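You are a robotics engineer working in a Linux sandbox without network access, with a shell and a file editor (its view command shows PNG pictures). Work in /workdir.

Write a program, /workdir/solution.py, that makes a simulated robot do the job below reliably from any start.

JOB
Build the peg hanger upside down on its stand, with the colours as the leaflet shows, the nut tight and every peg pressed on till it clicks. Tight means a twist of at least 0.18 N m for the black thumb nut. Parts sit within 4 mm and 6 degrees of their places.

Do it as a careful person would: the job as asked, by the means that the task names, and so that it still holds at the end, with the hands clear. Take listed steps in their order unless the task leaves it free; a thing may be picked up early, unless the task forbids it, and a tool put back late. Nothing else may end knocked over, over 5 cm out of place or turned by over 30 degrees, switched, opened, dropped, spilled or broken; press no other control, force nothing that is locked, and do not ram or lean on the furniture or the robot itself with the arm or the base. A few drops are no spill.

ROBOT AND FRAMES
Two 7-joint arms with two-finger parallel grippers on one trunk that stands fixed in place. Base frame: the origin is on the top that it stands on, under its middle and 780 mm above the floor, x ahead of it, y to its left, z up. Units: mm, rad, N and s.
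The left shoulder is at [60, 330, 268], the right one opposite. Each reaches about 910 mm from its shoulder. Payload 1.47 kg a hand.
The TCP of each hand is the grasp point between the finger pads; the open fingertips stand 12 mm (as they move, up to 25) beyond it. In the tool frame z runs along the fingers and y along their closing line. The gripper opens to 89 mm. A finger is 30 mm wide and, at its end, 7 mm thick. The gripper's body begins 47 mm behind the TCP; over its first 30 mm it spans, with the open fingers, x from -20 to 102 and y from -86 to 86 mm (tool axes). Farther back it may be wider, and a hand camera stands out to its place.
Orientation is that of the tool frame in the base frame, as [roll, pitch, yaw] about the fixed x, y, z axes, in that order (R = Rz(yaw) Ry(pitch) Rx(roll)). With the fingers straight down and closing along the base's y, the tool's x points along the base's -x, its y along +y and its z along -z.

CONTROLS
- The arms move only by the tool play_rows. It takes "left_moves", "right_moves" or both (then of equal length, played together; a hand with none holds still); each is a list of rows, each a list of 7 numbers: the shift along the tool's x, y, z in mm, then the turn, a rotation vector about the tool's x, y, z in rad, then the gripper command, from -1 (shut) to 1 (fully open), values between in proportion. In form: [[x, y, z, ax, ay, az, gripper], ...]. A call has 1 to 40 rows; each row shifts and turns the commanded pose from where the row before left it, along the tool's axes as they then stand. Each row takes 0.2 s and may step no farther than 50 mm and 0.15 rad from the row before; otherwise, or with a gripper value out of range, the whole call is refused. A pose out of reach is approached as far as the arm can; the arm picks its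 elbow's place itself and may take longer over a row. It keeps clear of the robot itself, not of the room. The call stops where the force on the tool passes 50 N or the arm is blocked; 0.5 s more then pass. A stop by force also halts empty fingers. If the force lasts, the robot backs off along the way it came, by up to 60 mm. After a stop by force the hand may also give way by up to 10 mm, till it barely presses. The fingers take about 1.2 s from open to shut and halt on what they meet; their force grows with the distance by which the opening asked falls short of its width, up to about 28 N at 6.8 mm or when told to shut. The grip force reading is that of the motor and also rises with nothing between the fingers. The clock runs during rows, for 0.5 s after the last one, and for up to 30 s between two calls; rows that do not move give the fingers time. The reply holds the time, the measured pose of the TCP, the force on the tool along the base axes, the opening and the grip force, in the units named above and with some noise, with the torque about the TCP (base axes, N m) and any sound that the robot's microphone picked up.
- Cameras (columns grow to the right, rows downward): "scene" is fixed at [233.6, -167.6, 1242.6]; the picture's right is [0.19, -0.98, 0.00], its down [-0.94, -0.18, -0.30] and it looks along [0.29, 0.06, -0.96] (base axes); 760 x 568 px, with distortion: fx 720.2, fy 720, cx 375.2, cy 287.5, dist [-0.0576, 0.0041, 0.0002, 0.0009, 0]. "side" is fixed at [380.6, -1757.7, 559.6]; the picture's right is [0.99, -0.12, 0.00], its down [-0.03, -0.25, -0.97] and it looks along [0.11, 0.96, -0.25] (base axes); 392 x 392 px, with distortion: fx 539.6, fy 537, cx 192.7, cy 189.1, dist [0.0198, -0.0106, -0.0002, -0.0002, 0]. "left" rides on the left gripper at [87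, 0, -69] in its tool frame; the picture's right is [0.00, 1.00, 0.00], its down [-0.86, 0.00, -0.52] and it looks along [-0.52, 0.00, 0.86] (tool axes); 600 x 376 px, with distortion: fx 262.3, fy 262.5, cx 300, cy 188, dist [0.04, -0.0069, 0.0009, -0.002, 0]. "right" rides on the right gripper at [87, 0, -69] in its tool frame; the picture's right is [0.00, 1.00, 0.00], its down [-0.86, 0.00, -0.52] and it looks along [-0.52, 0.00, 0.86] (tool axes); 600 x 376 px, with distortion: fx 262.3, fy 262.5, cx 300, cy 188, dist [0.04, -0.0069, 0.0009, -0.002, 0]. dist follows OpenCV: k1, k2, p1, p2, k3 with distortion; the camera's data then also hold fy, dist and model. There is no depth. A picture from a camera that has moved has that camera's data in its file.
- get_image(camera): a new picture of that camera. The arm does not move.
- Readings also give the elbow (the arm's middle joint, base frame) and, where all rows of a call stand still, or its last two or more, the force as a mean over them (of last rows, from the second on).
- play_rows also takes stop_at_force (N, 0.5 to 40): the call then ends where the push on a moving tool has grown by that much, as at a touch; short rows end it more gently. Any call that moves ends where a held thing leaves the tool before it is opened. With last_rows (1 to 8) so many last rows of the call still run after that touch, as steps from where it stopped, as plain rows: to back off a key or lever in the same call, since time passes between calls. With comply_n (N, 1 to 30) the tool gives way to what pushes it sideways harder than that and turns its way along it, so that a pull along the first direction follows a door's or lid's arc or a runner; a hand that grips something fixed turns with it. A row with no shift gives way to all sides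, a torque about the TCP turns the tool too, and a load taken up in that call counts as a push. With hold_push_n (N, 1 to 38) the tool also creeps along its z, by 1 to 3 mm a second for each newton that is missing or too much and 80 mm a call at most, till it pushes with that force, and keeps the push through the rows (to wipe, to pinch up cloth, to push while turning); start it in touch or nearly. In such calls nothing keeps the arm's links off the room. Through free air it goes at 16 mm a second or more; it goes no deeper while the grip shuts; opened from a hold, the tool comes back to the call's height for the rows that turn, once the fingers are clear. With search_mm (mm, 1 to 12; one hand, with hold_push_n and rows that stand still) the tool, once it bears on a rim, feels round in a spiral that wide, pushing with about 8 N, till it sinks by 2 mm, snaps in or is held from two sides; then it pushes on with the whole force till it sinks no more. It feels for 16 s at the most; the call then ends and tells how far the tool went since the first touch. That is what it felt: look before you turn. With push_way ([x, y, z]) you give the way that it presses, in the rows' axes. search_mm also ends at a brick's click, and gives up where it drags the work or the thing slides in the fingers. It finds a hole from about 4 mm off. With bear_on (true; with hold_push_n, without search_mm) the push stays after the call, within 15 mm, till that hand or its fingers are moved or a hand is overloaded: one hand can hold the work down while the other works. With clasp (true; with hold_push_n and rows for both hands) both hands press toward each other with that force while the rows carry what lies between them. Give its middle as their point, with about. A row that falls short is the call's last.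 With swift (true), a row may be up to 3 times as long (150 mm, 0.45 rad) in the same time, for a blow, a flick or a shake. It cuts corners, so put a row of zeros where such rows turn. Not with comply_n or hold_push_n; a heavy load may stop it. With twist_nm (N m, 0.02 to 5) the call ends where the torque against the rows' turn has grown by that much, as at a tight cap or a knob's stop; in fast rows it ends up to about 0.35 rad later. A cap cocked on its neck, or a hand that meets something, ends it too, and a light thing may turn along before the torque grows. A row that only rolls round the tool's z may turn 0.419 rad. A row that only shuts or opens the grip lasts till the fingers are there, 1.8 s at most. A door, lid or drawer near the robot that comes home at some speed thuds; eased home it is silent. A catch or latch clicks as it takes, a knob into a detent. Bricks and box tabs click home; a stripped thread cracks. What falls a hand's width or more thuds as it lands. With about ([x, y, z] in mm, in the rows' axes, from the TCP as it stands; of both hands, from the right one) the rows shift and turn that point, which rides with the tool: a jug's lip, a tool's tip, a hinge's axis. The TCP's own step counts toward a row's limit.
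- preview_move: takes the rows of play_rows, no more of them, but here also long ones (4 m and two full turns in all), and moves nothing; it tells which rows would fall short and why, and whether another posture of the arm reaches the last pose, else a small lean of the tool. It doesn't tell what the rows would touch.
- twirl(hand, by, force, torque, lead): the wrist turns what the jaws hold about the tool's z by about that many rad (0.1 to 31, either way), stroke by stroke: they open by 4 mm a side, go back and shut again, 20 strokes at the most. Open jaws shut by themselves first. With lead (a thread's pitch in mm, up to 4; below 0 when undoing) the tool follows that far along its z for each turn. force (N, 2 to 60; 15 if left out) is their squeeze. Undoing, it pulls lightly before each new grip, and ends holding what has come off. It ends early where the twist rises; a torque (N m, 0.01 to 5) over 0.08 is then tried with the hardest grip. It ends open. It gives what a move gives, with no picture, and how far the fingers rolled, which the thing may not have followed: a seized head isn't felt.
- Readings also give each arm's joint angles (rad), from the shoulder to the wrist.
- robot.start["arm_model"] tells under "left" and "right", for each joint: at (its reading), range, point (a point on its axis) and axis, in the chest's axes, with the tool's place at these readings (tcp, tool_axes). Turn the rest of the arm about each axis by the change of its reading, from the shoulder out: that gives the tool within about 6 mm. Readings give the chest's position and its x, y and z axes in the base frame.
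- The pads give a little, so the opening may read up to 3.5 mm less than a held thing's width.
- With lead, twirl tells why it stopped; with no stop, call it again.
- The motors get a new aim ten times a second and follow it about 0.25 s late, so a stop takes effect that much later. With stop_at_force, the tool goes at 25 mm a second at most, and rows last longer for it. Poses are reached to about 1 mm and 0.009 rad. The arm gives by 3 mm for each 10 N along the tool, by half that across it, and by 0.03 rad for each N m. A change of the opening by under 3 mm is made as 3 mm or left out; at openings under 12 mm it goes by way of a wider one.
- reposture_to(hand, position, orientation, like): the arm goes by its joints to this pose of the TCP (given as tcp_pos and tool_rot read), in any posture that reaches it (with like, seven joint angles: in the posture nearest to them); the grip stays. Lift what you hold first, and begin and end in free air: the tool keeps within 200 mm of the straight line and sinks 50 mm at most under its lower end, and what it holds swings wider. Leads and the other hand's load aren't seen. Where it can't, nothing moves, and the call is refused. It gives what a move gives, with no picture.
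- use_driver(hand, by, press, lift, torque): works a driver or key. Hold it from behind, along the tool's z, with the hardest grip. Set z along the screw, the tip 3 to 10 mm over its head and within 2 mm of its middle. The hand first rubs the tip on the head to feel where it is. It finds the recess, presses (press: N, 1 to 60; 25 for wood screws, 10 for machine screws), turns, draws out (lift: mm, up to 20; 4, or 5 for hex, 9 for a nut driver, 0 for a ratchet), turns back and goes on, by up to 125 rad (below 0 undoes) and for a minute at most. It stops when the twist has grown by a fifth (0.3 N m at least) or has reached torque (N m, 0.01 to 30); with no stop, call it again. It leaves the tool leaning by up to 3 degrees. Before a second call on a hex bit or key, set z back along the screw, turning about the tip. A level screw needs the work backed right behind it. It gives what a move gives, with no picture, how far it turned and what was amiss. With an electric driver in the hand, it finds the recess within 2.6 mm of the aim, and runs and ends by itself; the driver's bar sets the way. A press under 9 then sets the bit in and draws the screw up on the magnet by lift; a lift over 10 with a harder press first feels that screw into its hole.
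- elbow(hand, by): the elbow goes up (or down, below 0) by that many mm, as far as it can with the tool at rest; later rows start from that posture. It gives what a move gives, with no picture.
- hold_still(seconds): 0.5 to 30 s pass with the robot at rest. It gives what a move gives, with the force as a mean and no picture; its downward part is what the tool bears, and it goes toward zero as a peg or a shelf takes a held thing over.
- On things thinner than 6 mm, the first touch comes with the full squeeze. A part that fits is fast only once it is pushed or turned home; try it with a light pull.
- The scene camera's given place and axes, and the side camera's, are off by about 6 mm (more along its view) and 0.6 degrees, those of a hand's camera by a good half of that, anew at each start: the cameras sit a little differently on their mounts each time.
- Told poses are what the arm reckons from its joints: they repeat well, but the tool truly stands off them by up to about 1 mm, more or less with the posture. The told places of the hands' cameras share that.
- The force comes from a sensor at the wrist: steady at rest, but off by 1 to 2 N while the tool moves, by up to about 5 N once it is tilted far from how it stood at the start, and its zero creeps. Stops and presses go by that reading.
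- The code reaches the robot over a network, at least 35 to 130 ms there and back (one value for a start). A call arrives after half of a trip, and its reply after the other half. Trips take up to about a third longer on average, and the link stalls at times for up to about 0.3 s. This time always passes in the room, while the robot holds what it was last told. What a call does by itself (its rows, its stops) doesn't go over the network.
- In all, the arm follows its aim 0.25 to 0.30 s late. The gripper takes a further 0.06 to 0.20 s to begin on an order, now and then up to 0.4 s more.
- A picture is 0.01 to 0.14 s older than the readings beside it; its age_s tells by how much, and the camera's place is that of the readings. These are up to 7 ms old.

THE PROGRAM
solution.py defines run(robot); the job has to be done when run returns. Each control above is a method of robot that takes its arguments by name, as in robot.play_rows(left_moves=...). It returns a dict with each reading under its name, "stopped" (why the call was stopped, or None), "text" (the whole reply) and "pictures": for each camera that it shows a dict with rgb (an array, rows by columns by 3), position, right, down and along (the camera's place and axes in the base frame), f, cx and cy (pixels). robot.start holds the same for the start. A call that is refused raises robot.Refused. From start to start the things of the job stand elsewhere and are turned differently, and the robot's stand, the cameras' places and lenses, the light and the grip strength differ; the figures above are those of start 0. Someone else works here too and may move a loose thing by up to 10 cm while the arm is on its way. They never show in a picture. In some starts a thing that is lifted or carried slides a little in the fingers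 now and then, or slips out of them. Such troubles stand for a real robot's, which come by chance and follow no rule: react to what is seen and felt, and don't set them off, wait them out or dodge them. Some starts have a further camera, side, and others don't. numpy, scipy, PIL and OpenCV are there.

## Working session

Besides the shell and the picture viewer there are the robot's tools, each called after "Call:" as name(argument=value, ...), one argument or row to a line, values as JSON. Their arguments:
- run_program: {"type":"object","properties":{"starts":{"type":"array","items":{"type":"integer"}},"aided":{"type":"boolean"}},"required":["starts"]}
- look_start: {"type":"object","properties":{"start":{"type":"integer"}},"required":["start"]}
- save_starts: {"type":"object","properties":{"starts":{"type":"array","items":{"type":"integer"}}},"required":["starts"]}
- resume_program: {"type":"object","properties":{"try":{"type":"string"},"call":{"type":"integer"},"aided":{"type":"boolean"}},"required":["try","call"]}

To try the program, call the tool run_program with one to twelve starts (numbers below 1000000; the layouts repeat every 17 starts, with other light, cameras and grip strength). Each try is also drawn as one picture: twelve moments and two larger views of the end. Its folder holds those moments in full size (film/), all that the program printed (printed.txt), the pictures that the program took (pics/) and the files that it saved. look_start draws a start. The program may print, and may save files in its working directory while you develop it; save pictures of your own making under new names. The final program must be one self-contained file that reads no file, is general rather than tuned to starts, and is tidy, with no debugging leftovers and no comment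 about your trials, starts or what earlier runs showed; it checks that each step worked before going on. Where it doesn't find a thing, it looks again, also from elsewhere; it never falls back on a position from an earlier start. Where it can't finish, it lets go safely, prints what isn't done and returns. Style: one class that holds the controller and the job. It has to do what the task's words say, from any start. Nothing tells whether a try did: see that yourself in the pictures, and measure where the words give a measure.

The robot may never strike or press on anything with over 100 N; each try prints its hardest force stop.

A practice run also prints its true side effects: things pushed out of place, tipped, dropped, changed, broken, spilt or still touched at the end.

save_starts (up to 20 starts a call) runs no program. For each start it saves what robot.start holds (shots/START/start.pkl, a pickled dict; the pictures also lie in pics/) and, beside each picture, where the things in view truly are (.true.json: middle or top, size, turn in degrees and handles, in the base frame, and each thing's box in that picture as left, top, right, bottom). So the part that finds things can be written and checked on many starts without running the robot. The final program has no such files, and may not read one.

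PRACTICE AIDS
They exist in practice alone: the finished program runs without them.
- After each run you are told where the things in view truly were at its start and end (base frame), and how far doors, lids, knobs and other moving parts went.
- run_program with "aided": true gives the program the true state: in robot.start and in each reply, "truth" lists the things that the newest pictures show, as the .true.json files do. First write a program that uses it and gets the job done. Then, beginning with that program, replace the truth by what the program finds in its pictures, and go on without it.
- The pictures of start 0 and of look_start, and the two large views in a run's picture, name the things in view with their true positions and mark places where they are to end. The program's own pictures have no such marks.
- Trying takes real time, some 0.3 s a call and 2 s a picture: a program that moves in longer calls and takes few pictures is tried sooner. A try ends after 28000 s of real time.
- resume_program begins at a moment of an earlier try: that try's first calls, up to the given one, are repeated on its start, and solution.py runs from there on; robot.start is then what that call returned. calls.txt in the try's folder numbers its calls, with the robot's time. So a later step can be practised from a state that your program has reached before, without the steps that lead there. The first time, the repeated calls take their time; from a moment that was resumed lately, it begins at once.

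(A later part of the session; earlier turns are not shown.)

```bash
cd /workdir/dev; cat build.sh; cat c_move.py; cat d_job.py
```

```text
#!/bin/bash
cd /workdir/dev; cat a_head.py b_see.py c_move.py d_job.py > ../solution.py
[ "$1" = final ] || cat z_debug.py >> ../solution.py
python -m py_compile ../solution.py && wc -l ../solution.py

    # Moving

    def call(self, control, **arguments):
        self.reading = getattr(self.robot, control)(**arguments)
        self.heard += ''.join(line for line in self.reading['text'].splitlines() if line.startswith('heard'))

    def play(self, poses, step=45.0, **options):
        """Move through the poses; False if the hand was stopped or fell short."""
        rows = rows_through([self.aim, *poses, poses[-1]], self.opening, step)
        for first in range(0, len(rows), 40):
            self.call('play_rows', right_moves=rows[first:first + 40], **options)
            if self.reading['stopped'] or 'out of reach' in self.reading['text']:
                break
        miss = apart(self.tool, poses[-1]) + 100 * norm(turn_of(inverse(self.tool) @ poses[-1]))
        arrived = miss < 6 and not self.reading['stopped']
        self.aim = poses[-1] if arrived else self.tool
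        return arrived

    def creep(self, goal, step=5.0, force=6.0):
        """Go slowly from where the hand truly is to the goal; False if it touches something on the way."""
        self.aim = self.tool
        return self.play([goal], step, stop_at_force=force)

    def set_opening(self, opening):
        self.opening = min(opening, FULL_OPENING)
        self.call('play_rows', right_moves=rows_through([self.aim, self.aim], self.opening))

    def wrist_of(self, tool):
        """The wrist's place, counted from the shoulder."""
        along = tool[:3, 2]
        behind = tool[:3, 3] - WRIST_BEHIND * along - self.shoulder
        return behind - WRIST_ASIDE * unit(behind - (behind @ along) * along)

    def bearing(self, tool):
        return heading(tool[:3, 3] - self.shoulder)

    def wrist_turn(self, tool):
        """Roughly the angle of the last joint."""
        return wrap(self.bearing(tool) - yaw_and_lean(tool)[0])

    def raised(self, tool, height):
        """The tool at that height, or as near to it as the arm reaches."""
        wrist = self.wrist_of(tool)
        headroom = np.sqrt(max((ARM_SPAN - 12) ** 2 - wrist[:2] @ wrist[:2], 0)) - wrist[2]
        return shifted(tool, max(min(height - tool[2, 3], headroom), 0) * Z)

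    def room_at(self, tool, obstacles):
        """The distance of the hand, with what it holds, from the obstacles."""
        load = list(carry(self.held.grip, PARTS[self.held.name].blocks)) if self.held else []
        opening = self.width if self.held else max(self.width, self.opening)
        return gap(carry(tool, HAND + finger_blocks(opening) + load), obstacles)

    def level_line(self, goal):
        """Poses from here to the goal that turn the wrist the way its range allows."""
        (yaw, lean), (_, last_lean) = yaw_and_lean(self.aim), yaw_and_lean(goal)
        joint = self.reading['right_joint angles'][6]
        turn = joint + wrap(self.wrist_turn(self.aim) - joint)
        swing = self.bearing(goal) - self.bearing(self.aim) + turn - self.wrist_turn(goal)
        count = int(max(apart(self.aim, goal) / 40, np.hypot(swing, norm(last_lean - lean)) / 0.13)) + 2
        return [shifted(pointing_down(yaw + share * swing, lean + share * (last_lean - lean)),
                        (1 - share) * self.aim[:3, 3] + share * goal[:3, 3]) for share in np.linspace(0, 1, count)]

    def travel(self, goal):
        """Go up, across at the lowest clear height, and down to the goal; False if that fails."""
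        obstacles, loaded = self.obstacles(), bool(self.held)
        for _ in range(3):
            routes = [SimpleNamespace(cost=height / 100, poses=[self.raised(pose, height) for pose in self.level_line(goal)])
                      for height in (150, 185, 220, 255, 290, 340)]
            route, _ = cheapest(routes, lambda route: max(22 - min(self.room_at(pose, obstacles) for pose in route.poses), 0))
            if self.play(route.poses[:1] + route.poses) and (apart(self.aim, goal) < 0.1 or self.play([goal], 30)):
                return True
            if loaded and not self.still_holding():
                break
        return False

    def can_reach(self, poses):
        """Ask the robot whether it gets through the poses, coming from above."""
        line = [self.raised(pose, 185) for pose in self.level_line(poses[0])]
        rows = rows_through([self.aim, *line[:-1:4], line[-1], *poses], self.opening, 1000, 1.0)
        return 'fall short' not in self.robot.preview_move(right_moves=rows)['text']

    def still_holding(self):
        if self.held and abs(self.width - self.held.width) > min(4, self.held.width / 2):
            print(f'The {self.held.name} part slipped out of the fingers.')
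            self.held = None
        return bool(self.held)

    def park_left_hand(self):
        """The left hand is not needed; it waits high up beside its shoulder."""
        start, rest = self.pose_of('left'), self.shoulder * (1, -1, 1) + (300, 230, 150)
        if start[1, 3] < rest[1] - 60:
            risen = shifted(start, max(rest[2] - start[2, 3], 0) * Z)
            poses = [start, risen, shifted(risen, (rest - start[:3, 3]) * (1, 1, 0))]
            self.call('play_rows', left_moves=rows_through(poses, self.reading['left_grip_width'], 35)[:40])

    def view_from(self, x, y, height, yaw, pitch):
        """Take a view with the camera at that place over the board, or higher where there is no room."""
        tool = pointing_down(yaw * DEGREE, pitch * DEGREE * Y)
        tool = self.board @ shifted(tool, (x, y, height) - carry(tool, self.camera_in_tool[:3, 3]))
        self.opening = FULL_OPENING
        while self.room_at(tool, self.obstacles()) < 15:
            tool = shifted(tool, 15 * Z)
        self.travel(tool)
        return self.take_view()

    # Planning

    def obstacles(self, but=None):
        return self.fixed_blocks() + self.blocks_of(part for part in self.loose if part is not but)

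    def strain(self, tool, fingers, obstacles):
        """How awkward a pose is for the room, the reach and the wrist; infinite where it cannot be taken."""
        span, turn = norm(self.wrist_of(tool)), abs(self.wrist_turn(tool))
        hand = carry(tool, HAND + fingers)
        if span > ARM_SPAN - 5 or turn > 2.9 or gap(hand, carry(self.board, GROUND)) < 0.7:
            return np.inf
        way_in = [carry(backed(tool, HOVER, rise), HAND + fingers) for rise in (0, 50)]
        room = gap(np.concatenate([hand, *way_in]), obstacles)
        return np.inf if room < 2 else 30 * (
            ramp(room, 14, 2) + ramp(span, ARM_SPAN - 45, ARM_SPAN) + ramp(span, 230, 130) + ramp(turn, 2.2, 2.9))

    def grasps(self, part):
        """The ways to grip a part, with the lowest corner of the pads just over its underside."""
        model, axes = PARTS[part.name], part.pose[:3, :3]
        upright = np.argmax(abs(axes[2]))
        down = -axes[:, upright] * np.sign(axes[2, upright])
        for (point, line, width, room, cost), side, pitch in itertools.product(model.handles, (1, -1), PITCHES):
            middle, across = carry(part.pose, point), side * axes @ line
            along = unit(across[2] * across - Z)
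            attitude = np.eye(4)
            attitude[:3, :3] = np.transpose([np.cross(across, along), across, along]) @ frame(turn=pitch * Y)[:3, :3]
            slant, _, steepness = down @ attitude[:3, :3]
            if abs(across[2]) > 0.45 or steepness < 0.5:
                continue
            depth = min(((carry(part.pose, model.blocks[0]) - middle) @ down).max() - 2, room)
            aside = 13 * np.clip(3 * slant, -1, 1) * (depth < 20)
            cost += 30 * abs(slant) + 20 * abs(across[2]) + 8 * (pitch < 0)
            if part.name == 'arm':
                cost += 15 * (attitude[:3, 0] @ axes[:, 0] > 0)
            for play, lift, extra in FINGER_SETTINGS:
                beyond = min((depth - lift - 15 * abs(slant) + aside * slant) / steepness, 11)
                if beyond > -3:
                    tool = shifted(attitude, middle - carry(attitude, (aside, 0, fingertip(width) - beyond)))
                    yield SimpleNamespace(cost=cost + extra, grip=inverse(tool) @ part.pose, width=width,
                                          opening=width + play)

    def grasp_strain(self, part, grasp, obstacles):
        tool = part.pose @ inverse(grasp.grip)
        repeats = sum(apart(tool, failed) + 80 * norm(turn_of(inverse(tool) @ failed)) < 25
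                      for failed in self.failed_grasps)
        return 25 * repeats + self.strain(tool, finger_blocks(grasp.opening, fingertip(grasp.width)), obstacles)

    def grasp_cost(self, part, more_obstacles=()):
        obstacles = self.obstacles(but=part) + list(more_obstacles)
        return cheapest(list(self.grasps(part)), lambda grasp: self.grasp_strain(part, grasp, obstacles))[1]

    def place_of(self, seat):
        return (seat.on.pose if seat.on else self.hub) @ seat.offset

    def best_seat(self, grasp, seats, obstacles):
        """The seat that suits this grip best, and its cost."""
        fingers = finger_blocks(grasp.width + 12, fingertip(grasp.width))

        def tool_at(seat):
            return shifted(self.place_of(seat), 1.5 * Z) @ inverse(grasp.grip)

        return cheapest(seats, lambda seat: self.strain(tool_at(seat), fingers, obstacles))

    def plan(self, part, seats=()):
        """The best grasp that the arm can reach and that, if seats are given, fits one of them."""
        obstacles = self.obstacles(but=part)

        def reach_cost(grasp):
            tool = part.pose @ inverse(grasp.grip)
            return 0 if self.can_reach([backed(tool, HOVER), tool]) else np.inf

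        return cheapest(list(self.grasps(part)), lambda grasp: self.grasp_strain(part, grasp, obstacles),
                        lambda grasp: self.best_seat(grasp, seats, obstacles)[1] if seats else 0, reach_cost)[0]

    def spare_seats(self, name):
        """Places on the board with room round them, clear of the hanger."""
        blocks, obstacles, spots = PARTS[name].blocks, self.obstacles(), []
        for x, y, yaw in itertools.product(range(-320, 321, 32), range(-150, 61, 30), (0, QUARTER)):
            place = frame((x, y, 0), yaw * Z)
            corners = carry(place, blocks[0])
            if (norm(corners[:, :2], axis=1).min() > 170 and abs(corners[:, 0]).max() < BOARD_X[1] - 15
                    and corners[:, 1].min() > BOARD_Y[0] + 15):
                place = self.board @ place
                room = gap(carry(place, blocks), obstacles)
                spots.append((100 - 2 * room + apart(place, self.tool) / 20, room, place))
        turns = [spin(k * np.pi) for k in range(2)] if name == 'arm' else [spin(k * QUARTER / 2) for k in range(8)]
        return [SimpleNamespace(cost=cost, on=SimpleNamespace(pose=place), offset=turn)
                for cost, room, place in spots if room > 12 for turn in turns]

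    # Handling parts

    def hunt(self, name, near):
        """Look for parts of that name from one place after another, beginning near the given pose."""
        here, views = carry(inverse(self.board), near[:3, 3])[:2], []
        for place in sorted(HIGH_VIEWS + SEARCH_VIEWS, key=lambda place: norm(here - place[:2])):
            views.append(self.view_from(*place))
            self.find(name, views[-4:])
            if self.missing(name) <= 0:
                return

    def built_parts(self, name):
        return [part for part in self.built if part.name == name]

    def unbuilt(self, name):
        return self.needed[name] - len(self.built_parts(name))

    def missing(self, name):
        return self.unbuilt(name) - sum(part.name == name for part in self.loose)

    def pick(self, part, seats=()):
        """Look at the part from close by, grip it and lift it; False if it has moved or the grip failed."""
        grasp = self.plan(part, seats) or (seats and self.plan(part))
        if not grasp:
            self.loose.remove(part)
            return False
        tool = part.pose @ inverse(grasp.grip)
        self.opening = grasp.opening
        if not self.travel(backed(tool, HOVER)):
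            self.failed_grasps.append(tool)
            return False
        view, obstacles = self.take_view(), self.obstacles(but=part)
        seen = self.examine(part.name, part.pose, [view], obstacles)
        if seen is None:
            self.loose.remove(part)
            self.find(part.name, [view], part.pose)
            return False
        if min(abs(pose[2, :3]).max() for pose in (part.pose, seen.pose)) < np.cos(5 * DEGREE):
            seen = self.examine(part.name, part.pose, [view, *part.views[:3]], obstacles) or seen
        moved, part.pose, part.views = self.misfit(part.name, part.pose, seen.pose), seen.pose, seen.views
        if moved > 6 or self.grasp_strain(part, grasp, obstacles) == np.inf:
            return False
        tool = part.pose @ inverse(grasp.grip)
        if self.creep(backed(tool, HOVER - 10)) and self.creep(backed(tool, 18)) and self.creep(tool, 3):
            self.set_opening(0)
            if abs(self.width - grasp.width) < 4:
                error = inverse(self.tool) @ tool
                part.grip, part.width = frame(error[:3, 3] * (1, 0, 1), turn_of(error) * Y) @ grasp.grip, self.width
                self.loose.remove(part)
                self.held = part
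                part.seen_grip = self.fit_in_hand(self.take_view(), part.grip, 2, (8, 5, 3, 2)).pose
                return self.lift()
            self.set_opening(grasp.opening)
        self.failed_grasps.append(tool)
        self.play([backed(tool, HOVER)], 15)
        view = self.take_view()
        for name in self.needed:
            self.find(name, [view], part.pose)
        return False

    def lift(self):
        """Raise the gripped part, then draw back along the fingers or, where that is tighter, straight up."""
        if self.play([backed(self.aim, 0, 12)], 4):
            obstacles = self.obstacles()
            ways = [[backed(self.aim, share * back, share * rise) for share in (0.3, 0.6, 1)]
                    for back, rise in ((HOVER - 12, 0), (0, HOVER - 12))]
            self.play(max(ways, key=lambda way: min(6, *(self.room_at(pose, obstacles) for pose in way)))[-1:], 15)
        return self.still_holding()

    def fetch(self, name, seats=()):
        """Get a part of that name into the hand."""
        for _ in range(8):
            if self.missing(name) > 0:
                self.hunt(name, self.tool)
            parts = [part for part in self.loose if part.name == name]
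            if not parts:
                raise RuntimeError(f'no {name} part is to be seen')
            if self.pick(min(parts, key=self.grasp_cost), seats):
                return
        raise RuntimeError(f'the {name} part could not be picked up')

    def lower(self, place, entry):
        """Bring the held part down on a place; how high over it the part comes to bear.

        Each of the short legs before the entry makes up for the error that the last one left.
        """
        goal = place @ inverse(self.held.grip)
        if all(self.creep(backed(goal, 0, entry + rise), step, force)
               for rise, step, force in ((14, 5, 5), (8, 3, 4), (4.5, 2, 4), (1.5, 1.5, 4))):
            self.creep(backed(goal, 0, -6), 1.0, 3)
        return self.tool[2, 3] - goal[2, 3]

    def feel_in(self):
        """Bear on the rim that the held part has met and feel round for the way in; how far it sank."""
        start = self.aim = self.tool
        self.call('play_rows', right_moves=rows_through([start] * 4, self.opening), hold_push_n=8, search_mm=4,
                  push_way=(-start[2, :3]).tolist())
        self.aim = self.tool
        return start[2, 3] - self.tool[2, 3]

    def release(self):
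        """Let the held part go and draw back to where the camera sees it."""
        part, self.held = self.held, None
        part.pose = self.tool @ part.grip
        self.set_opening(part.width + 12)
        self.aim = self.tool
        self.play([backed(self.aim, 0, 20)], 5)
        self.play([backed(self.aim, HOVER - 10)], 20)
        return part

    def put_aside(self):
        """Set the held part down upright where there is room to grip it anew."""
        part = self.held
        seat, _ = self.best_seat(part, self.spare_seats(part.name), self.obstacles())
        if seat is None:
            raise RuntimeError(f'there is no room to set the {part.name} part down')
        if self.travel(backed(self.place_of(seat) @ inverse(part.grip), 0, HOVER)):
            self.measure_grip(self.take_view())
            self.lower(self.place_of(seat), 0)
        if self.still_holding():
            self.loose.append(self.release())

    def insert(self, seats):
        """Bring the held part onto the seat that suits its grip best; that seat, or None."""
        part, entry, seats = self.held, PARTS[self.held.name].entry, list(seats)
        for nudge in NUDGES:
            seat, _ = self.best_seat(part, seats, self.obstacles())
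            if seat is None:
                break
            lookout = backed(self.place_of(seat) @ inverse(part.grip), 60, entry + 10)
            if not (self.play([lookout], 20) if apart(self.aim, lookout) < 110 and any(nudge) else self.travel(lookout)):
                seats.remove(seat)
            elif self.still_holding():
                view = self.take_view()
                self.measure_grip(view)
                self.measure_seat(seat, view)
                self.heard = ''
                height = self.lower(self.place_of(seat) @ frame((*nudge, 0)), entry)
                for _ in range(2):
                    if self.still_holding() and SEATED < height < entry + 2:
                        height -= self.feel_in()
                if self.still_holding() and height < SEATED:
                    return seat
                self.play([backed(self.aim, 0, max(entry + 10 - height, 5))], 4)
            if not self.still_holding():
                break
        return None

    def press(self):
        """Push down harder and harder till the peg clicks, giving way to the sideways load."""
        start, unloaded, pushed = self.tool, self.force, np.zeros(3)
        load = np.zeros(3)
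        while 'snap' not in self.heard and load[2] < PRESS_LIMIT and start[2, 3] - self.tool[2, 3] < 6:
            shift = np.append(load[:2] / 2, -3.5)
            self.push(shift)
            pushed += shift
            load = self.force - unloaded
        self.push(-pushed)
        self.aim = self.tool
        return 'snap' in self.heard

    def push(self, shift):
        rows = rows_through([self.aim] + [shifted(self.aim, shift)] * 3, self.opening, 6)
        self.call('play_rows', right_moves=rows)

    def aim_arm(self, seat):
        """Swing the seated arm about its pin; its seat as it then lies.

        Running the nut down takes the hub to the end of its play while the arms stay on their posts,
        so each arm has to point where the hub will then point.
        """
        skew = wrap(heading(self.stand[:, 0]) + QUARTER / 2 - HUB_PLAY - heading(self.hub[:, 0]))
        pin = frame(ARM_HOLE * X)
        swing, place = pin @ spin(np.clip(1.2 * skew, -0.07, 0.07)) @ inverse(pin), self.place_of(seat)
        self.creep(shifted(place @ swing @ inverse(place) @ self.tool, 0.7 * Z), 1, 4)
        return SimpleNamespace(on=None, offset=seat.offset @ swing)

    def true_up(self):
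        """Turn and shift the hanger, by the part in the hand, to the middle of its play in the stand."""
        for _ in range(4):
            self.measure_hanger([self.take_view()])
            ends = np.array([carry(inverse(self.stand) @ arm.pose, ARM_STUDS[1] * X)
                             for arm in self.built_parts('arm')])
            middle = ends.mean(0) * (1, 1, 0)
            turn = np.mean([wrap(heading(end - middle) - QUARTER / 2, QUARTER) for end in ends])
            if abs(turn) < 0.4 * DEGREE and norm(middle) < 1.2:
                return
            change = self.stand @ spin(-turn) @ frame(-middle) @ inverse(self.stand)
            self.creep(change @ self.tool, 1, 4)
            self.shift_hanger(change)

    def mount(self, name, seats):
        """Fetch a part, put it on one of the seats and see that it sits there."""
        for _ in range(6):
            self.fetch(name, seats)
            seat = self.insert(seats)
            if seat is None:
                if self.held:
                    self.put_aside()
                continue
            if name == 'arm':
                seat = self.aim_arm(seat)
            fast = name not in PEG_COLOURS or self.press()
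            if fast and name in PEG_COLOURS and seat.on.name == 'arm':
                self.true_up()
            part = self.release()
            part.seat = seat
            if fast and self.sits(part, self.take_view()):
                self.built.append(part)
                return
            self.loose.append(part)
        raise RuntimeError(f'the {name} part does not go onto its seat')

    # The job

    def survey(self):
        """Find the stand and the parts, and read the pegs' colours off the leaflet."""
        for camera in ('scene', 'right', 'scene'):
            for guess in self.guess_stands([self.take_view(camera)])[:2]:
                self.stand = self.hub = guess
                self.wood, self.mount_error = {}, np.eye(4)
                views = [self.view_from(*place) for place in HIGH_VIEWS + HUB_VIEWS]
                colours = self.calibrate(views) and self.find_leaflet(views) and self.read_leaflet(views)
                if colours:
                    self.needed.update(zip(colours, (1, 4, 4)))
                    for name in self.needed:
                        self.find(name, views)
                    return
        raise RuntimeError('the stand and the leaflet are not to be seen')

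    def clear_round_stand(self):
        """Move the parts aside that the hand could not reach well once the arms are on."""
        arms = self.blocks_of(SimpleNamespace(name='arm', pose=self.hub @ offset) for offset in ARM_SEATS)

        def hemmed_in(part):
            return part.name not in PEG_COLOURS and self.grasp_cost(part, arms) > max(45, self.grasp_cost(part) + 10)

        for _ in range(12):
            for name in self.needed:
                if self.missing(name) > 0:
                    self.hunt(name, self.board @ frame(BOARD_X[0] * X))
            part = min(filter(hemmed_in, self.loose), key=self.grasp_cost, default=None)
            if part is None:
                break
            if self.pick(part):
                self.put_aside()

    def bears_twist(self):
        """Grip the nut and turn it on slowly; True if it stands the proof torque."""
        self.set_opening(0)
        self.call('play_rows', right_moves=[[0, 0, 0, 0, 0, 0.004, -1]] * 40, twist_nm=PROOF_TORQUE)
        self.aim = self.tool
        return 'torque grew' in (self.reading['stopped'] or '')

    def tighten(self):
        """Run the nut down the thread, gripping it anew about its measured axis each time."""
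        nut, = self.built_parts('nut')
        for _ in range(9):
            tool = shifted(pointing_down(self.bearing(nut.pose)), nut.pose[:3, 3] + (fingertip(28) + 4) * Z)
            self.opening = 42
            if not (self.travel(backed(tool, HOVER)) and self.measure_nut(nut)):
                continue
            tool[:3, 3] = nut.pose[:3, 3] + (fingertip(28) + 4) * Z
            if self.creep(backed(tool, 25)) and self.creep(backed(tool, 10), 3) and self.creep(tool, 2):
                self.call('twirl', hand='right', by=13, lead=THREAD_PITCH, torque=NUT_TORQUE)
                self.aim, self.opening = self.tool, self.width
                travel = nut.pose[2, 3] - self.hub[2, 3] - NUT_HEIGHT
                sunk = min(self.reading['fingers rolled'] * THREAD_PITCH / (2 * np.pi), travel)
                nut.pose = shifted(nut.pose, -sunk * Z)
                self.tight = 'torque asked for' in self.reading['text'] and travel - sunk < 2.5 and self.bears_twist()
                if self.tight:
                    self.true_up()
                self.set_opening(42)
            self.play([backed(self.aim, HOVER)], 15)
            if self.tight:
                nut.pose = frame((*nut.pose[:2, 3], self.hub[2, 3] + NUT_HEIGHT), turn_of(self.stand))
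                return
        raise RuntimeError('the nut does not come tight')

    def free_seats(self, name):
        """The seats for the next part of that name; a peg is best turned as the leaflet draws it."""
        def seats(on, offset, turns, cost=0):
            return [SimpleNamespace(on=on, offset=offset @ spin(turn * DEGREE), cost=cost) for turn in turns]

        if name == 'arm':
            return seats(None, ARM_SEATS[len(self.built)], (0,))
        if name not in PEG_COLOURS:
            return seats(None, frame({'disc': DISC_HEIGHT, 'nut': THREAD_START}[name] * Z), range(0, 360, 15))
        ring = [colour for colour in self.needed if colour in PEG_COLOURS].index(name)
        stud = frame((ARM_STUDS[ring - 1], 0, PARTS['arm'].height) if ring else (STEM_HEIGHT - NUT_HEIGHT) * Z)
        taken = [peg.seat.on for peg in self.built_parts(name)]
        return [seat for on in self.built_parts('arm' if ring else 'nut') if all(on is not other for other in taken)
                for seat in seats(on, stud, (0, 180)) + seats(on, stud, (45, 90, 135, 225, 270, 315), 50)]

    def build(self):
        """The leaflet's steps: the arms, the disc, the nut, then the pegs from the middle outward."""
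        if self.leaflet is None:
            self.park_left_hand()
            self.survey()
        if not self.built:
            self.clear_round_stand()
        for name in self.needed:
            while self.unbuilt(name):
                self.mount(name, self.free_seats(name))
            if name == 'nut' and not self.tight:
                self.tighten()

    def withdraw(self):
        """Set down what the hand still holds and take the hand well clear."""
        if self.still_holding():
            try:
                self.put_aside()
            except RuntimeError:
                self.lower(self.rested(self.held.name, self.tool @ self.held.grip, self.tool[:3, 3]), 0)
                self.release()
        if self.stand is not None:
            self.view_from(*HIGH_VIEWS[0])

    def run(self):
        try:
            self.build()
            print('The peg hanger is built.')
        except (RuntimeError, self.robot.Refused) as trouble:
            left = [f'{self.unbuilt(name)} x {name}' for name in self.needed if self.unbuilt(name)]
            print(f'Not done, because {trouble}. Not mounted: {", ".join(left) or "nothing"}.',
                  'The nut is tight.' if self.tight else 'The nut is not tight.')
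        self.withdraw()


def run(robot):
    PegHangerBuilder(robot).run()
```

```bash
cd /workdir/dev; for f in z_debug.py sm.py det.py yaws.py rl.py mk.py ed.py tr.sh plan_test.py off.py draw.py; do echo "=== $f"; cat $f; done; ls ../runs | tail -30
```

```text
=== z_debug.py


# ---- development only ----
import sys, pickle, time, traceback, os
np.set_printoptions(precision=2, suppress=True, linewidth=200)
class _Robot:
    def __init__(s, robot):
        s.r=robot; s.start=robot.start; s.Refused=robot.Refused; s.n=0; s.pics=0; s.log=[]; s.truth=robot.start.get('truth',[])
    def __getattr__(s, name):
        def f(**k):
            r=getattr(s.r,name)(**k); s.n+=name!='preview_move'; s.pics+=name=='get_image'
            if r.get('truth'): s.truth=r['truth']
            d={a:b for a,b in r.items() if a!='pictures'}
            if name=='get_image': d['pictures']={c:{**p,'rgb':cv2.imencode('.png',np.asarray(p['rgb'],np.uint8))[1]} for c,p in r['pictures'].items()}
            s.log.append((name,k,d))
            if name=='preview_move':
                if 'short' in r['text']: _out('  preview:',r['text'][28:150])
            elif name!='get_image':
                ex=' | '.join(l for l in r['text'].split('\n') if not l.startswith(('time','left_','right_','chest','right joints','left joints')))
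                ex=ex.replace("the force on the tool changed by as much as was asked; the commanded pose now lies on the row's line, as far along as the tool got",'touch')
                _out('  #%d %s t%.0f'%(s.n,name[:5],r['time']),r['right_tcp_pos'],'F',r['right_ft_force'],'w',r['right_grip_width'],'j7 %.2f'%r['right_joint angles'][6],ex)
            return r
        return f
_depth=[0]; _file=open('trace.txt','w'); _state={}
def _out(*a): print(' '*_depth[0]+' '.join(str(x) for x in a),file=_file,flush=True)
def _f(x):
    if isinstance(x,np.ndarray) and x.shape==(4,4):
        if x[2,2]<-0.3:
            y,l=yaw_and_lean(x); return 'T(%.1f %.1f %.1f y%.1f p%.0f r%.0f)'%(*x[:3,3],y/DEGREE,l[1]/DEGREE,l[0]/DEGREE)
        return 'P(%.1f %.1f %.1f y%.1f t%.1f)'%(*x[:3,3],heading(x[:,0])/DEGREE,np.arccos(min(x[2,2],1))/DEGREE)
    if isinstance(x,SimpleNamespace):
        if hasattr(x,'name'): return x.name+_f(x.pose)+('s%.2f'%x.score if hasattr(x,'score') else '')
        if hasattr(x,'opening'): return 'grasp(c%.0f o%.0f %s)'%(x.cost,x.opening,_f(inverse(x.grip)))
        if hasattr(x,'offset'): return 'seat'+_f(_state['b'].place_of(x))
        if hasattr(x,'support'): return 'fit(%s %.2f n%d)'%(_f(x.pose),x.support,x.count)
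        return '.'
    if isinstance(x,(list,tuple)): return '[%d]'%len(x) if len(x)>3 else '['+' '.join(_f(y) for y in x)+']'
    if isinstance(x,float): return '%.2f'%x
    return str(x) if not isinstance(x,np.ndarray) else '~'
def _true(name,pose):
    c=carry(pose,[0,0,10 if name=='arm' else PARTS[name].height/2]); tt=[t for t in _state['b'].robot.truth if name+' ' in t['name']+' ']
    if not tt: return ''
    t=min(tt,key=lambda t:norm(t['centre']-c)); return 'TRUE %s y%s t%s d%s'%(t['centre'],t['yaw'],t['tilt'],(t['centre']-c).round(1))
def _wrap(name,extra=None,enter=False):
    g=getattr(PegHangerBuilder,name,None)
    if g is None: return
    def f(s,*a,**k):
        t0=time.process_time()
        if enter: _out('>',name,*[_f(x) for x in a],'call',s.robot.n); _depth[0]+=1
        if name in('mount','tighten'): _snap(s)
        _state['fits']=[]
        try: r=g(s,*a,**k)
        finally: _depth[0]-=enter
        if name=='examine' and sys._getframe(1).f_code.co_name!='pick': return r
        _out('<' if enter else '=',name,*([] if enter else [_f(x) for x in a[:1]]),'->',_f(r),extra(s,a,r) if extra else '','pic',s.robot.pics,'%.1fs'%(time.process_time()-t0))
        return r
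    setattr(PegHangerBuilder,name,f)
_snaps={}
def _snap(s):
    ps=s.loose+s.built; vs=[p.views for p in ps]
    for p in ps: p.views=[]
    _snaps[s.robot.n]=pickle.dumps({k:v for k,v in s.__dict__.items() if k!='robot'})
    for p,v in zip(ps,vs): p.views=v
_align=PegHangerBuilder.align
def _al(s,*a,**k):
    r=_align(s,*a,**k); _state.setdefault('fits',[]).append(r); return r
PegHangerBuilder.align=_al
_fits=lambda s,a,r:' '.join(_f(x) for x in _state['fits'][-3:])
for _n in ('mount','fetch','pick','insert','put_aside','hunt','tighten','survey','clear_round_stand','press','true_up','check','drag','aim_arm'): _wrap(_n,enter=True)
for _n in ('plan','lower','feel_in','travel','calibrate','find_leaflet','read_leaflet','release'): _wrap(_n)
_wrap('find',lambda s,a,r:' '.join(_f(p)+' '+_true(p.name,p.pose) for p in s.loose if p.name==a[0]))
_wrap('measure_grip',lambda s,a,r:' '.join('%.2f n%d'%(f.support,f.count) for f in _state['fits'])+' slid '+str((_state['fits'][-1].pose-_state['fits'][0].pose)[:3,3].round(1))+' now '+_f(s.tool@s.held.grip)+_true(s.held.name,s.tool@s.held.grip) if s.held else '')
_wrap('measure_hanger',_fits);_wrap('examine',lambda s,a,r:_true(r.name,r.pose) if r else '');_wrap('bears_twist',lambda s,a,r:s.reading['right_wrist_torque']);_wrap('measure_hub',_fits);_wrap('measure_built',lambda s,a,r:_fits(s,a,r)+_true(a[0].name,a[0].pose));_wrap('sits')
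def run(robot):
    r=_Robot(robot); b=_state['b']=PegHangerBuilder(r)
    try: b.run()
    except Exception: print(traceback.format_exc()[-700:])
    finally:
        print('calls',r.n,'pics',r.pics,'time',b.reading['time'],'cpu %.0f'%time.process_time())
        pickle.dump((r.start,r.log,_snaps),open('log.pkl','wb'))
=== sm.py
"""sm.py RUN...: a compact account of each try"""
import sys,glob,re
for run in sys.argv[1:]:
  for d in sorted(glob.glob('/workdir/runs/%s*'%run)):
    o=[];print('==',d.split('/')[-1])
    for l in open(d+'/trace.txt'):
        l=l.strip()
        m=re.match(r'> (mount|tighten|put_aside|hunt|clear_round_stand|true_up|drag|right)\S* ?(\w*).*call (\d+)',l)
        if m:
            if m[1] in('mount','tighten','clear_round_stand'): o.append('\n%s %s@%s:'%(m[1][:5],m[2] if m[1]=='mount' else '',m[3]))
            elif m[1]!='true_up': o.append(m[1].upper()+'@'+m[3])
        elif l.startswith('= plan'):
            m=re.search(r'grasp\(c(\d+) o(\d+) .* p(\S+) r',l); o.append('g(c%s,p%s)'%(m[1],m[3]) if m else 'NOGRASP')
        elif l.startswith('< pick -> False'): o.append('PICKFAIL')
        elif l.startswith('= lower'): o.append('L'+l.split('-> ')[1].split()[0][:-1])
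        elif l.startswith('= feel_in'): o.append('feel'+l.split('-> ')[1].split()[0][:-1])
        elif l.startswith('= sits') and 'False' in l: o.append('NOTSIT')
        elif l.startswith('= travel') and 'False' in l: o.append('TRAVELFAIL')
        elif re.match('= measure_(hub|hanger|built)',l) and '-> False' in l: o.append('no'+l.split()[1][8:])
        elif l.startswith('= measure_grip'):
            m=re.search(r'None (\S+) n(\d+) (\S+) n(\d+) slid (\[.*?\]).* d(\[.*?\])',l)
            if m:
                dd=[float(x) for x in m[6][1:-1].split()]; took=float(m[3])>float(m[1])+.15 and int(m[4])>int(m[2])+12
                if took or max(map(abs,dd))>1.7: o.append('%s(%s/%s d%s)'%('SLID' if took else 'off',m[1],m[3],dd))
        elif 'heard' in l:
            m=re.search(r'F \[\S+ \S+ (\S+)\]',l); o.append(l.split('heard: ')[1].split(' | ')[0]+m[1])
        elif l.startswith('< press -> False'): o.append('NOCLICK')
        elif l.startswith('= bears_twist'): o.append('twist'+l.split()[3])
        elif l.startswith('#') and 'stopped' in l and 'touch' not in l and 'torque' not in l: o.append('STOP[%s %s]'%(l.split()[0],l.split('stopped')[-1][:70]))
    print(re.sub(r'\n(mount (yellow|blue|arm))',r' | \2',' '.join(o)))
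=== det.py
import sys,glob,re
d=glob.glob('/workdir/runs/%s*'%sys.argv[1])[0];a,b=int(sys.argv[2]),int(sys.argv[3]);c=0;last=''
for l in open(d+'/trace.txt'):
    l=l.strip();m=re.match(r'#(\d+)',l)
    if m: c=int(m[1]);prev=last;last=l
    if a<=c<=b and re.match(sys.argv[4] if len(sys.argv)>4 else r'= (measure_|lower|examine|plan|sits)',l):
        l=re.sub(r' pic \d+ \S+s$','',l).replace('measure_','').replace(' t0.0','')
        if l.startswith('= lower'): l+=' '+re.search(r'\[.*\] F \[.*?\]',last)[0]+' F0'+re.search(r'F (\[.*?\])',prev)[1]
        l=re.sub(r'^= (built|examine) \S+( \S+ \S+ y\S+\S*)? ',r'= \1 ',l)
        print(c,l[2:210])
=== yaws.py
import sys; sys.path.insert(0,'/workdir/dev')
from rl import *
R=Run(sys.argv[1]);last=None;known={}
for c,(n,k,d) in enumerate(R.L,1):
    for t in d.get('truth',[]):
        if 'hanger arm' in t['name'] and 95<t['centre'][2]<101: known[round(t['yaw']/90)%4]=int(wrap(t['yaw'],90))
        if 'hub' in t['name']: known[9]=int(t['yaw']-45)
    if c in R.snaps or c==len(R.L):
        print(c,''.join('%3s'%known.get(k,'.') for k in (1,2,3,0)),'h%s'%known.get(9),end=' | ')
print()
=== rl.py
import pickle,glob,sys,numpy as np,cv2
np.set_printoptions(precision=2,suppress=True,linewidth=170)
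def load(run):
    d=glob.glob('/workdir/runs/%s*'%run)[0];s,L,snaps=pickle.load(open(d+'/log.pkl','rb'));return s,[l for l in L if l[0]!='preview_move'],snaps
exec("".join(open("/workdir/dev/"+f).read() for f in ("a_head.py","b_see.py","c_move.py","d_job.py")))
from draw import crop,sheet
class Replay:
    def __init__(s,start): s.start=start
    def get_image(s,camera): return {'pictures':{camera:s.pic}}
    def preview_move(s,**k): return {'text':''}
class Run:
    def __init__(s,run):
        s.start,s.L,s.snaps=load(run);s.b=PegHangerBuilder(Replay(s.start))
        s.pics=[i for i,l in enumerate(s.L,1) if l[0]=='get_image']
    def state(s,call):
        s.b.__dict__.update(pickle.loads(s.snaps[max([k for k in s.snaps if k<=call] or [min(s.snaps)])]));return s.b
    def view(s,call):
        n,k,d=s.L[call-1];p=dict(d['pictures'][k['camera']]);p['rgb']=cv2.imdecode(p['rgb'],1);s.b.robot.pic=p
        s.b.reading=next((l[2] for l in s.L[:call][::-1] if l[0]!='get_image'),s.start);return s.b.take_view(k['camera'])
    def truth(s,call,name): return [t for t in s.L[call-1][2].get('truth',[]) if name in t['name']]
=== mk.py
"""mk.py RUN CALL [probe.py]: a dev build that resumes from the snapshot of RUN at CALL"""
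import sys,glob,pickle,base64,subprocess
subprocess.run(['/workdir/dev/build.sh'])
s,L,snaps=pickle.load(open(glob.glob('/workdir/runs/%s*'%sys.argv[1])[0]+'/log.pkl','rb'))
print('snapshots',sorted(snaps));c=int(sys.argv[2]);c=max(k for k in snaps if k<=c)
src=open('/workdir/solution.py').read()
body=open(sys.argv[3]).read() if len(sys.argv)>3 else 'def probe(b): b.run()\n'
src=src.replace('    try: b.run()\n','    try: _restore(b); probe(b)\n').replace('b=_state[\'b\']=PegHangerBuilder(r)','b=_state[\'b\']=PegHangerBuilder.__new__(PegHangerBuilder); b.robot=r; r.n=%d'%int(sys.argv[2]))
src+='''
def _restore(b):
    import base64
    b.__dict__.update(pickle.loads(base64.b64decode(%r)))
    b.reading={**b.reading,**{k:v for k,v in b.robot.start.items() if k!='pictures'}}; b.aim=b.tool
'''%base64.b64encode(pickle.dumps({k:({a:x for a,x in v.items() if a not in('pictures','truth')} if k=='reading' else v) for k,v in pickle.loads(snaps[c]).items()})).decode()+body
open('/workdir/solution.py','w').write(src)

n=int(sys.argv[2]);print('resume at call',[i for i,l in enumerate(L,1) if l[0]!='preview_move'][n-1])
=== ed.py
def sub(f,a,b):
    s=open(f).read(); assert s.count(a)==1,(f,a,s.count(a)); open(f,'w').write(s.replace(a,b))
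def between(f,a,b,new):
    s=open(f).read(); i=s.index(a); j=s.index(b,i) if b else len(s); open(f,'w').write(s[:i]+new+s[j:])
=== tr.sh
#!/bin/bash
# tr.sh RUN PATTERN [width]
grep -E "$2" /workdir/runs/$1*/trace.txt | sed 's/^ *//; s/ pic [0-9]* [0-9.]*s$//' | cut -c1-${3:-170}
=== plan_test.py
from off import *
class R(Fake):
    def preview_move(s,**k): return {'text':''}
def show(g,p):
    if g is None: return 'NONE'
    t=p.pose@inverse(g.grip);y,l=yaw_and_lean(t);return 'y%.0f p%.0f o%.0f x%.0f z%.0f'%(y/DEGREE,l[1]/DEGREE,g.opening,inverse(g.grip)[0,3],t[2,3])
for k in eval(sys.argv[1]):
    b,V,T,g,ok=setup(k);b.find_leaflet(V[:11]);b.robot.preview_move=lambda **k:{'text':''}
    for n in PARTS: b.find(n,V[:-3] if n not in PEG_COLOURS else V[:4]+V[-3:])
    arms=[SimpleNamespace(name='arm',pose=b.hub@o) for o in ARM_SEATS]
    t0=time.time();o=[]
    for p in b.loose:
        if p.name in PEG_COLOURS and k: continue
        ob=b.obstacles(but=p)
        g,c=cheapest(list(b.grasps(p)),lambda g:b.grasp_strain(p,g,ob))
        ob=ob+b.blocks_of(arms)
        g2,c2=cheapest(list(b.grasps(p)),lambda g:b.grasp_strain(p,g,ob))
        if c2>20 or k==0: o.append('   %s %s c%.0f %s | with arms c%.0f %s'%(p.name,carry(inverse(b.board),p.pose[:3,3]).round(),c,show(g,p),c2,show(g2,p)))
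    print(k,len(b.loose),'%.1fs'%(time.time()-t0));print('\n'.join(o))
=== off.py
from data import *
import time,sys
exec("".join(open("/workdir/dev/"+f).read() for f in ("a_head.py","b_see.py","c_move.py","d_job.py")))
class Fake:
    def __init__(s,k): s.start=start(k)
    def get_image(s,camera): return {'pictures':{camera:s.pic}}
def views(b,L):
    o=[]
    for l in L:
        b.robot.pic=l['pictures'][l['cam']];o.append(b.take_view(l['cam']))
    return o
def setup(k):
    L=log(k);b=PegHangerBuilder(Fake(k));g=b.guess_stands(views(b,L[:1]))
    V=views(b,[L[4]]+[l for l in L if l['cam']=='right'])[1:]
    b.stand=g[0];ok=b.calibrate(V[1:10]);b.needed.update(red=1,yellow=4,blue=4)
    T=list({(t['name'],tuple(t['centre'])):t for l in L for t in l['truth']}.values())
    return b,V,T,g,ok
if __name__=='__main__':
  for k in eval(sys.argv[1]):
    t0=time.time();b,V,T,g,ok=setup(k);S=V[:11]
    print(k,[(x[:2,3].round().tolist(),round(heading(x[:,0])/DEGREE)) for x in g],ok,b.stand[:3,3],'hub %.2f'%(heading(b.hub[:,0])/DEGREE),end=' ')
    lf=b.find_leaflet(S);rel=inverse(b.board)@b.leaflet if lf else np.eye(4)
    print('leaf',rel[:3,3].round(),Rotation.from_matrix(rel[:3,:3]).as_euler('xyz',degrees=True).round(1),b.read_leaflet(S) if lf else None,'%.1fs'%(time.time()-t0))
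    for n in PARTS:
        b.find(n,S);tt=[t for t in T if n+' ' in t['name']+' '];o=[]
        for p in b.loose:
            if p.name!=n: continue
            c=carry(p.pose,[0,0,10 if n=='arm' else PARTS[n].height/2]);t=min(tt,key=lambda t:norm(t['centre']-c))
            e=norm(t['centre']-c);dy=wrap(heading(p.pose[:,0])/DEGREE-t['yaw'],360 if n=='arm' else 180) if n not in('nut','disc') else 0
            tl=np.arccos(p.pose[2,2])/DEGREE
            o.append(('%.2f'%p.score)+('!!e%.0f,y%.0f,t%.0f/%s'%(e,dy,tl,t["tilt"]) if e>2.5 or abs(dy)>(2 if n=='arm' else 7) or abs(tl-t['tilt'])>3 else ''))
        print('  ',n,*o,'MISSING' if len(o)<{'arm':4,'yellow':4,'blue':4}.get(n,1) else '',end='')
    print('  %.1fs'%(time.time()-t0))
=== draw.py
import cv2,numpy as np
def crop(b,v,pose,outlines,carry,size=45,zoom=4,at=None,blocks=()):
    c=b.project(v,carry(pose,[at if at is not None else np.vstack([s for s,_ in outlines]).mean(0)]))[0]
    M=np.float32([[zoom,0,(size-c[0])*zoom],[0,zoom,(size-c[1])*zoom]])
    im=cv2.warpAffine(np.uint8(np.clip(255*(v.rgb/255)**0.75,0,255)),M,(2*size*zoom,)*2,flags=cv2.INTER_CUBIC)
    for s,_ in outlines:
        l=b.outline(v,pose,s,blocks)
        if l:
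            for p in l[1]: cv2.circle(im,tuple(int(round(x)) for x in M@[*p,1]),1,(255,0,255),-1)
    return im
def sheet(name,ims,n):
    ims=ims+[0*ims[0]]*(-len(ims)%n)
    cv2.imwrite('/workdir/pics/'+name,np.vstack([np.hstack(ims[i:i+n]) for i in range(0,len(ims),n)])[...,::-1])
010_start5
010_start6
010_start7
010_start8
011_start10
011_start11
011_start12
011_start13
011_start14
011_start15
011_start16
011_start9
012_start13
013_start8
014_start8
015_start8
016_start8
017_start0
017_start8
018_start8
019_start3
019_start7
019_start8
020_start7
021_start1
021_start14
021_start3
021_start4
021_start6
021_start9
```

```bash
cd /workdir; ls runs/021_start1 runs/021_start1/film; python dev/sm.py 021; for r in 021_start1/ 021_start14 021_start3 021_start4 021_start9 019_start8 019_start7; do echo $r; python dev/yaws.py $r; done
```

```text
runs/021_start1:
calls.txt
film
film.png
log.pkl
pics
printed.txt
solution.py
trace.txt

runs/021_start1/film:
00_0s.png
01_26s.png
02_74s.png
03_103s.png
04_144s.png
05_185s.png
06_270s.png
07_350s.png
08_480s.png
09_674s.png
10_922s.png
11_1073s.png
== 021_start1

clear @29:  | arm@29: g(c14,p28) L4.3 feel5.4  | arm@53: g(c0,p0) PICKFAIL HUNT@61 g(c0,p0) L4.2 feel5.0  | arm@86: g(c38,p10) nohub L-0.5  | arm@108: g(c43,p1) L4.2 feel4.8 
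mount disc@131: g(c5,p10) L3.8 feel4.0 
mount nut@153: g(c0,p0) L4.7 feel6.6 
tight @175: twistTrue 
mount red@209: g(c19,p40) off(0.50/0.43 d[-2.8, -2.4, -0.9]) L7.8 snap0.8 feel7.9  | yellow@232: g(c5,p10) L6.7 feel6.3 snap26.9  | yellow@267: g(c10,p20) L0.8 snap29.9  | yellow@303: g(c17,p34) L0.4 snap15.9  | yellow@336: g(c19,p40) L1.1 snap20.1  | blue@370: g(c5,p10) L0.9 snap18.3 nohanger nohanger  | blue@399: g(c14,p28) off(0.62/1.00 d[0.6, -1.0, -1.8]) L1.2 snap17.6  | blue@433: g(c14,p28) L1.1 snap17.1 nohanger nohanger  | blue@462: g(c19,p40) PICKFAIL HUNT@465 g(c19,p40) off(0.50/1.00 d[1.8, 0.4, -1.2]) L6.9 feel5.5 snap23.5 nohanger nohanger
== 021_start14

clear @29:  | arm@29: g(c11,p10) L-0.2  | arm@51: g(c19,p40) L3.8 feel5.0  | arm@74: g(c20,p28) L3.5 feel4.9  | arm@97: g(c15,p-0) L3.1 feel4.6 
mount disc@120: g(c10,p20) L-1.3 
mount nut@141: g(c14,p28) PICKFAIL g(c10,p20) L4.5 feel5.7 
tight @173: twistTrue 
mount red@202: g(c19,p40) off(0.43/0.40 d[-1.6, -2.5, -1.8]) L8.3 feel6.8 snap16.5  | yellow@226: g(c5,p10) L1.2 snap24.8  | yellow@261: g(c10,p20) L0.7 snap29.8  | yellow@298: g(c17,p34) L1.8 snap27.8  | yellow@328: g(c19,p40) L6.7 feel6.0 snap20.8  | blue@364: g(c5,p10) L1.1 snap13.3 nohanger nohanger  | blue@392: g(c14,p28) STOP[#402  in row 5 (right hand): the held thing left the tool; the commanded po] PICKFAIL HUNT@402 NOGRASP PICKFAIL NOGRASP off(0.48/0.66 d[0.2, 1.9, 1.1]) nohanger nobuilt L6.1 feel6.9 snap16.1  | blue@440: g(c14,p28) L7.5 feel6.9 snap25.5  | blue@476: g(c19,p40) off(0.54/1.00 d[-4.5, -0.2, 1.4]) L5.6 feel6.7 snap18.5 nohanger nohanger
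== 021_start3

clear @29: g(c90,p-0) PUT_ASIDE@39 L0.1  | arm@50: g(c0,p-0) L4.5 feel4.8  | arm@73: g(c11,p10) L3.7 feel4.5  | arm@96: g(c0,p0) L3.4 feel3.4  | arm@119: g(c15,p-0) nohub L4.4 feel5.1 
mount disc@142: g(c24,p51) TRAVELFAIL
== 021_start4

clear @29: g(c17,p10) PUT_ASIDE@39 L-0.1  | arm@50: g(c0,p-0) L-0.7  | arm@72: g(c17,p34) L-0.3  | arm@95: g(c11,p10) L-0.8  | arm@117: g(c15,p-0) L-0.2 
mount disc@139: g(c5,p10) L20.7 feel21.9 
mount nut@161: g(c0,p0) L-0.6 
tight @182: twistTrue 
mount red@211: g(c19,p40) L5.3 feel4.4 snap19.8  | yellow@237: g(c5,p10) L4.4 feel4.1 snap22.4  | yellow@271: g(c10,p20) L4.2 feel4.1 snap23.4  | yellow@303: g(c17,p34) L0.3 snap21.6  | yellow@332: g(c19,p40) L0.8 snap27.2  | blue@364: g(c5,p10) L0.5 snap21.8 nohanger nohanger  | blue@394: g(c14,p28) L4.7 feel5.2 snap20.3 NOTSIT g(c0,p-0) nohanger nobuilt L52.5 nohanger nobuilt L2.2 NOCLICK g(c0,p-0) off(1.00/1.00 d[-0.6, 0.3, -1.8]) nohanger nobuilt L2.2 NOCLICK g(c0,p-1) nohanger nobuilt L3.0 feel1.7 NOCLICK g(c0,p0) nohanger nobuilt L4.3 feel6.6 NOCLICK g(c0,p1) PICKFAIL g(c1,p-2) nohanger nobuilt L6.5 feel8.4 NOCLICK
== 021_start6

clear @29: g(c16,p-0) PICKFAIL  | arm@32: g(c0,p0) L4.2 feel4.5  | arm@55: g(c11,p10) L-0.4  | arm@77: g(c0,p0) L-0.3  | arm@99: g(c39,p-20) L-0.4 
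mount disc@121: g(c10,p19) L20.3 feel21.7 
mount nut@143: NOGRASP NOGRASP PICKFAIL HUNT@143 NOGRASP NOGRASP PICKFAIL HUNT@145 NOGRASP NOGRASP PICKFAIL HUNT@147 NOGRASP NOGRASP PICKFAIL HUNT@149 NOGRASP NOGRASP PICKFAIL HUNT@151 NOGRASP NOGRASP PICKFAIL HUNT@153 NOGRASP NOGRASP PICKFAIL HUNT@155 NOGRASP NOGRASP PICKFAIL
== 021_start9

clear @29:  | arm@29: g(c0,p0) L-0.3  | arm@51: g(c0,p-0) L4.1 feel5.0 NOTSIT g(c11,p10) PICKFAIL g(c10,p20) off(0.73/0.74 d[0.2, 0.5, 1.8]) L19.1 L19.0 L19.0 L18.9 off(0.70/0.76 d[0.1, -0.2, 1.8]) L19.2 L18.9 L19.1 L19.0 off(0.70/0.76 d[0.0, -0.0, 2.1]) L19.2 PUT_ASIDE@131 L-0.2 g(c0,p-0) L19.3 off(0.64/0.64 d[1.8, -0.9, 0.9]) L19.3 L19.8 L19.4 L19.3 L19.4 L19.3 L19.3 L19.1 PUT_ASIDE@197 L-0.0 g(c0,p-0) L19.3 L19.3 L19.1 L19.4 L19.4 L19.0 L19.2 L19.1 L19.4 PUT_ASIDE@265 L-0.0 g(c0,p-0) off(0.63/0.63 d[0.5, 0.1, 1.9]) L19.1 L19.0 L19.1 L19.1 L18.9 L19.2 off(0.64/0.64 d[1.8, -0.6, 1.6]) L18.8 L19.0 off(0.64/0.64 d[1.3, -0.7, 1.9]) L18.8 PUT_ASIDE@334 L-0.1 g(c0,p-0) off(0.62/0.64 d[1.4, -0.3, 1.8]) L19.3 L19.3 off(0.63/0.63 d[0.8, -0.3, 1.8]) L19.5 L19.3 L19.2 off(0.64/0.64 d[1.0, 0.1, 1.8]) L19.2 L19.1 L19.1 L19.0 PUT_ASIDE@401 off(0.87/0.96 d[1.3, 0.3, 1.8]) L-0.2
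021_start1/
021_start14
29   .  .  .  . h0 | 51  -3  .  .  . h0 | 74  -3 -3  .  . h1 | 97  -2 -2 -6  . h-2 | 120  -2 -3 -2 -1 h-1 | 141  -2 -3 -2 -1 h0 | 173  -3 -3 -2 -2 h1 | 202   0  1  1  1 h0 | 226   0  0  0  0 h0 | 261   0 -1 -1 -2 h-2 | 298   1 -2 -1 -1 h-1 | 328   2  0  1  1 h1 | 364   2  0  1  1 h0 | 392   0 -2 -1 -1 h-2 | 440   1  0  1  1 h0 | 476   2 -1  1  1 h0 | 509   2 -1  2  1 h1 | 
021_start3
50   .  .  .  . h0 | 73   0  .  .  . h0 | 96   0  0  .  . h1 | 119   0  1 -1  . h-2 | 142   1  2 -2 -5 h-2 | 155   1  2 -2 -5 h-2 | 
021_start4
50   .  .  .  . h0 | 72  -3  .  .  . h-1 | 95  -3 -3  .  . h-1 | 117  -3 -3 -3  . h-1 | 139  -3 -3 -3 -3 h-1 | 161  -2 -1 -2 -2 h0 | 182  -2 -1 -2 -1 h0 | 211  -1  0 -1  0 h-1 | 237   1  2  1  2 h1 | 271   1 -1 -2 -1 h-2 | 303   3 -1 -1  0 h-1 | 332   3  0  0  1 h0 | 364   3 -1 -1  0 h-1 | 394   1 -2 -2 -1 h-2 | 573   5  2  1  2 h2 | 
021_start9
29   .  .  .  . h0 | 51  -3  .  .  . h-1 | 414  -2  1  .  . h1 | 
019_start8
28   .  .  .  . h0 | 50  -2  .  .  . h0 | 72  -3 -3  .  . h1 | 94  -2 -3 -3  . h0 | 116  -3 -3 -3 -3 h0 | 145  -3 -3 -3 -3 h0 | 182  -2 -3 -3 -3 h-1 | 211   0  0 -1  0 h0 | 268   0  0  0  0 h1 | 294   0  0  0  0 h1 | 320   0  0  0  0 h1 | 347   0  0 -1  0 h0 | 376   0  0 -1 -1 h0 | 404   0  0 -1  0 h0 | 432  -1  0 -1 -1 h0 | 460  -1 -1 -1 -1 h0 | 492  -1 -1 -1 -1 h0 | 
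019_start7
48   .  .  .  . h0 | 70  -3  .  .  . h0 | 92  -3 -3  .  . h0 | 114  -3 -2 -3  . h0 | 152  -2 -3 -3 -3 h0 | 176  -2 -3 -3 -3 h0 | 290  -3 -2 -3 -3 h0 | 319  -1 -1 -1 -1 h0 | 376  -1 -2 -2 -2 h-1 | 406   0  0 -1  0 h0 | 461   0 -1 -1 -1 h0 | 522   0  0 -1  0 h0 | 551   0  0  0  0 h1 | 579   0  0 -1  0 h1 | 610  -1 -1 -1 -1 h1 | 637  -1 -1 -1 -1 h1 | 669   0  0 -1  0 h1 | Traceback (most recent call last):
  File "/workdir/dev/yaws.py", line 3, in <module>
    R=Run(sys.argv[1]);last=None;known={}
  File "/workdir/dev/rl.py", line 13, in __init__
    s.start,s.L,s.snaps=load(run);s.b=PegHangerBuilder(Replay(s.start))
                        ~~~~^^^^^
  File "/workdir/dev/rl.py", line 4, in load
    d=glob.glob('/workdir/runs/%s*'%run)[0];s,L,snaps=pickle.load(open(d+'/log.pkl','rb'));return s,[l for l in L if l[0]!='preview_move'],snaps
                                                                  ~~~~^^^^^^^^^^^^^^^^^^^
FileNotFoundError: [Errno 2] No such file or directory: '/workdir/runs/021_start1/film/log.pkl'
```

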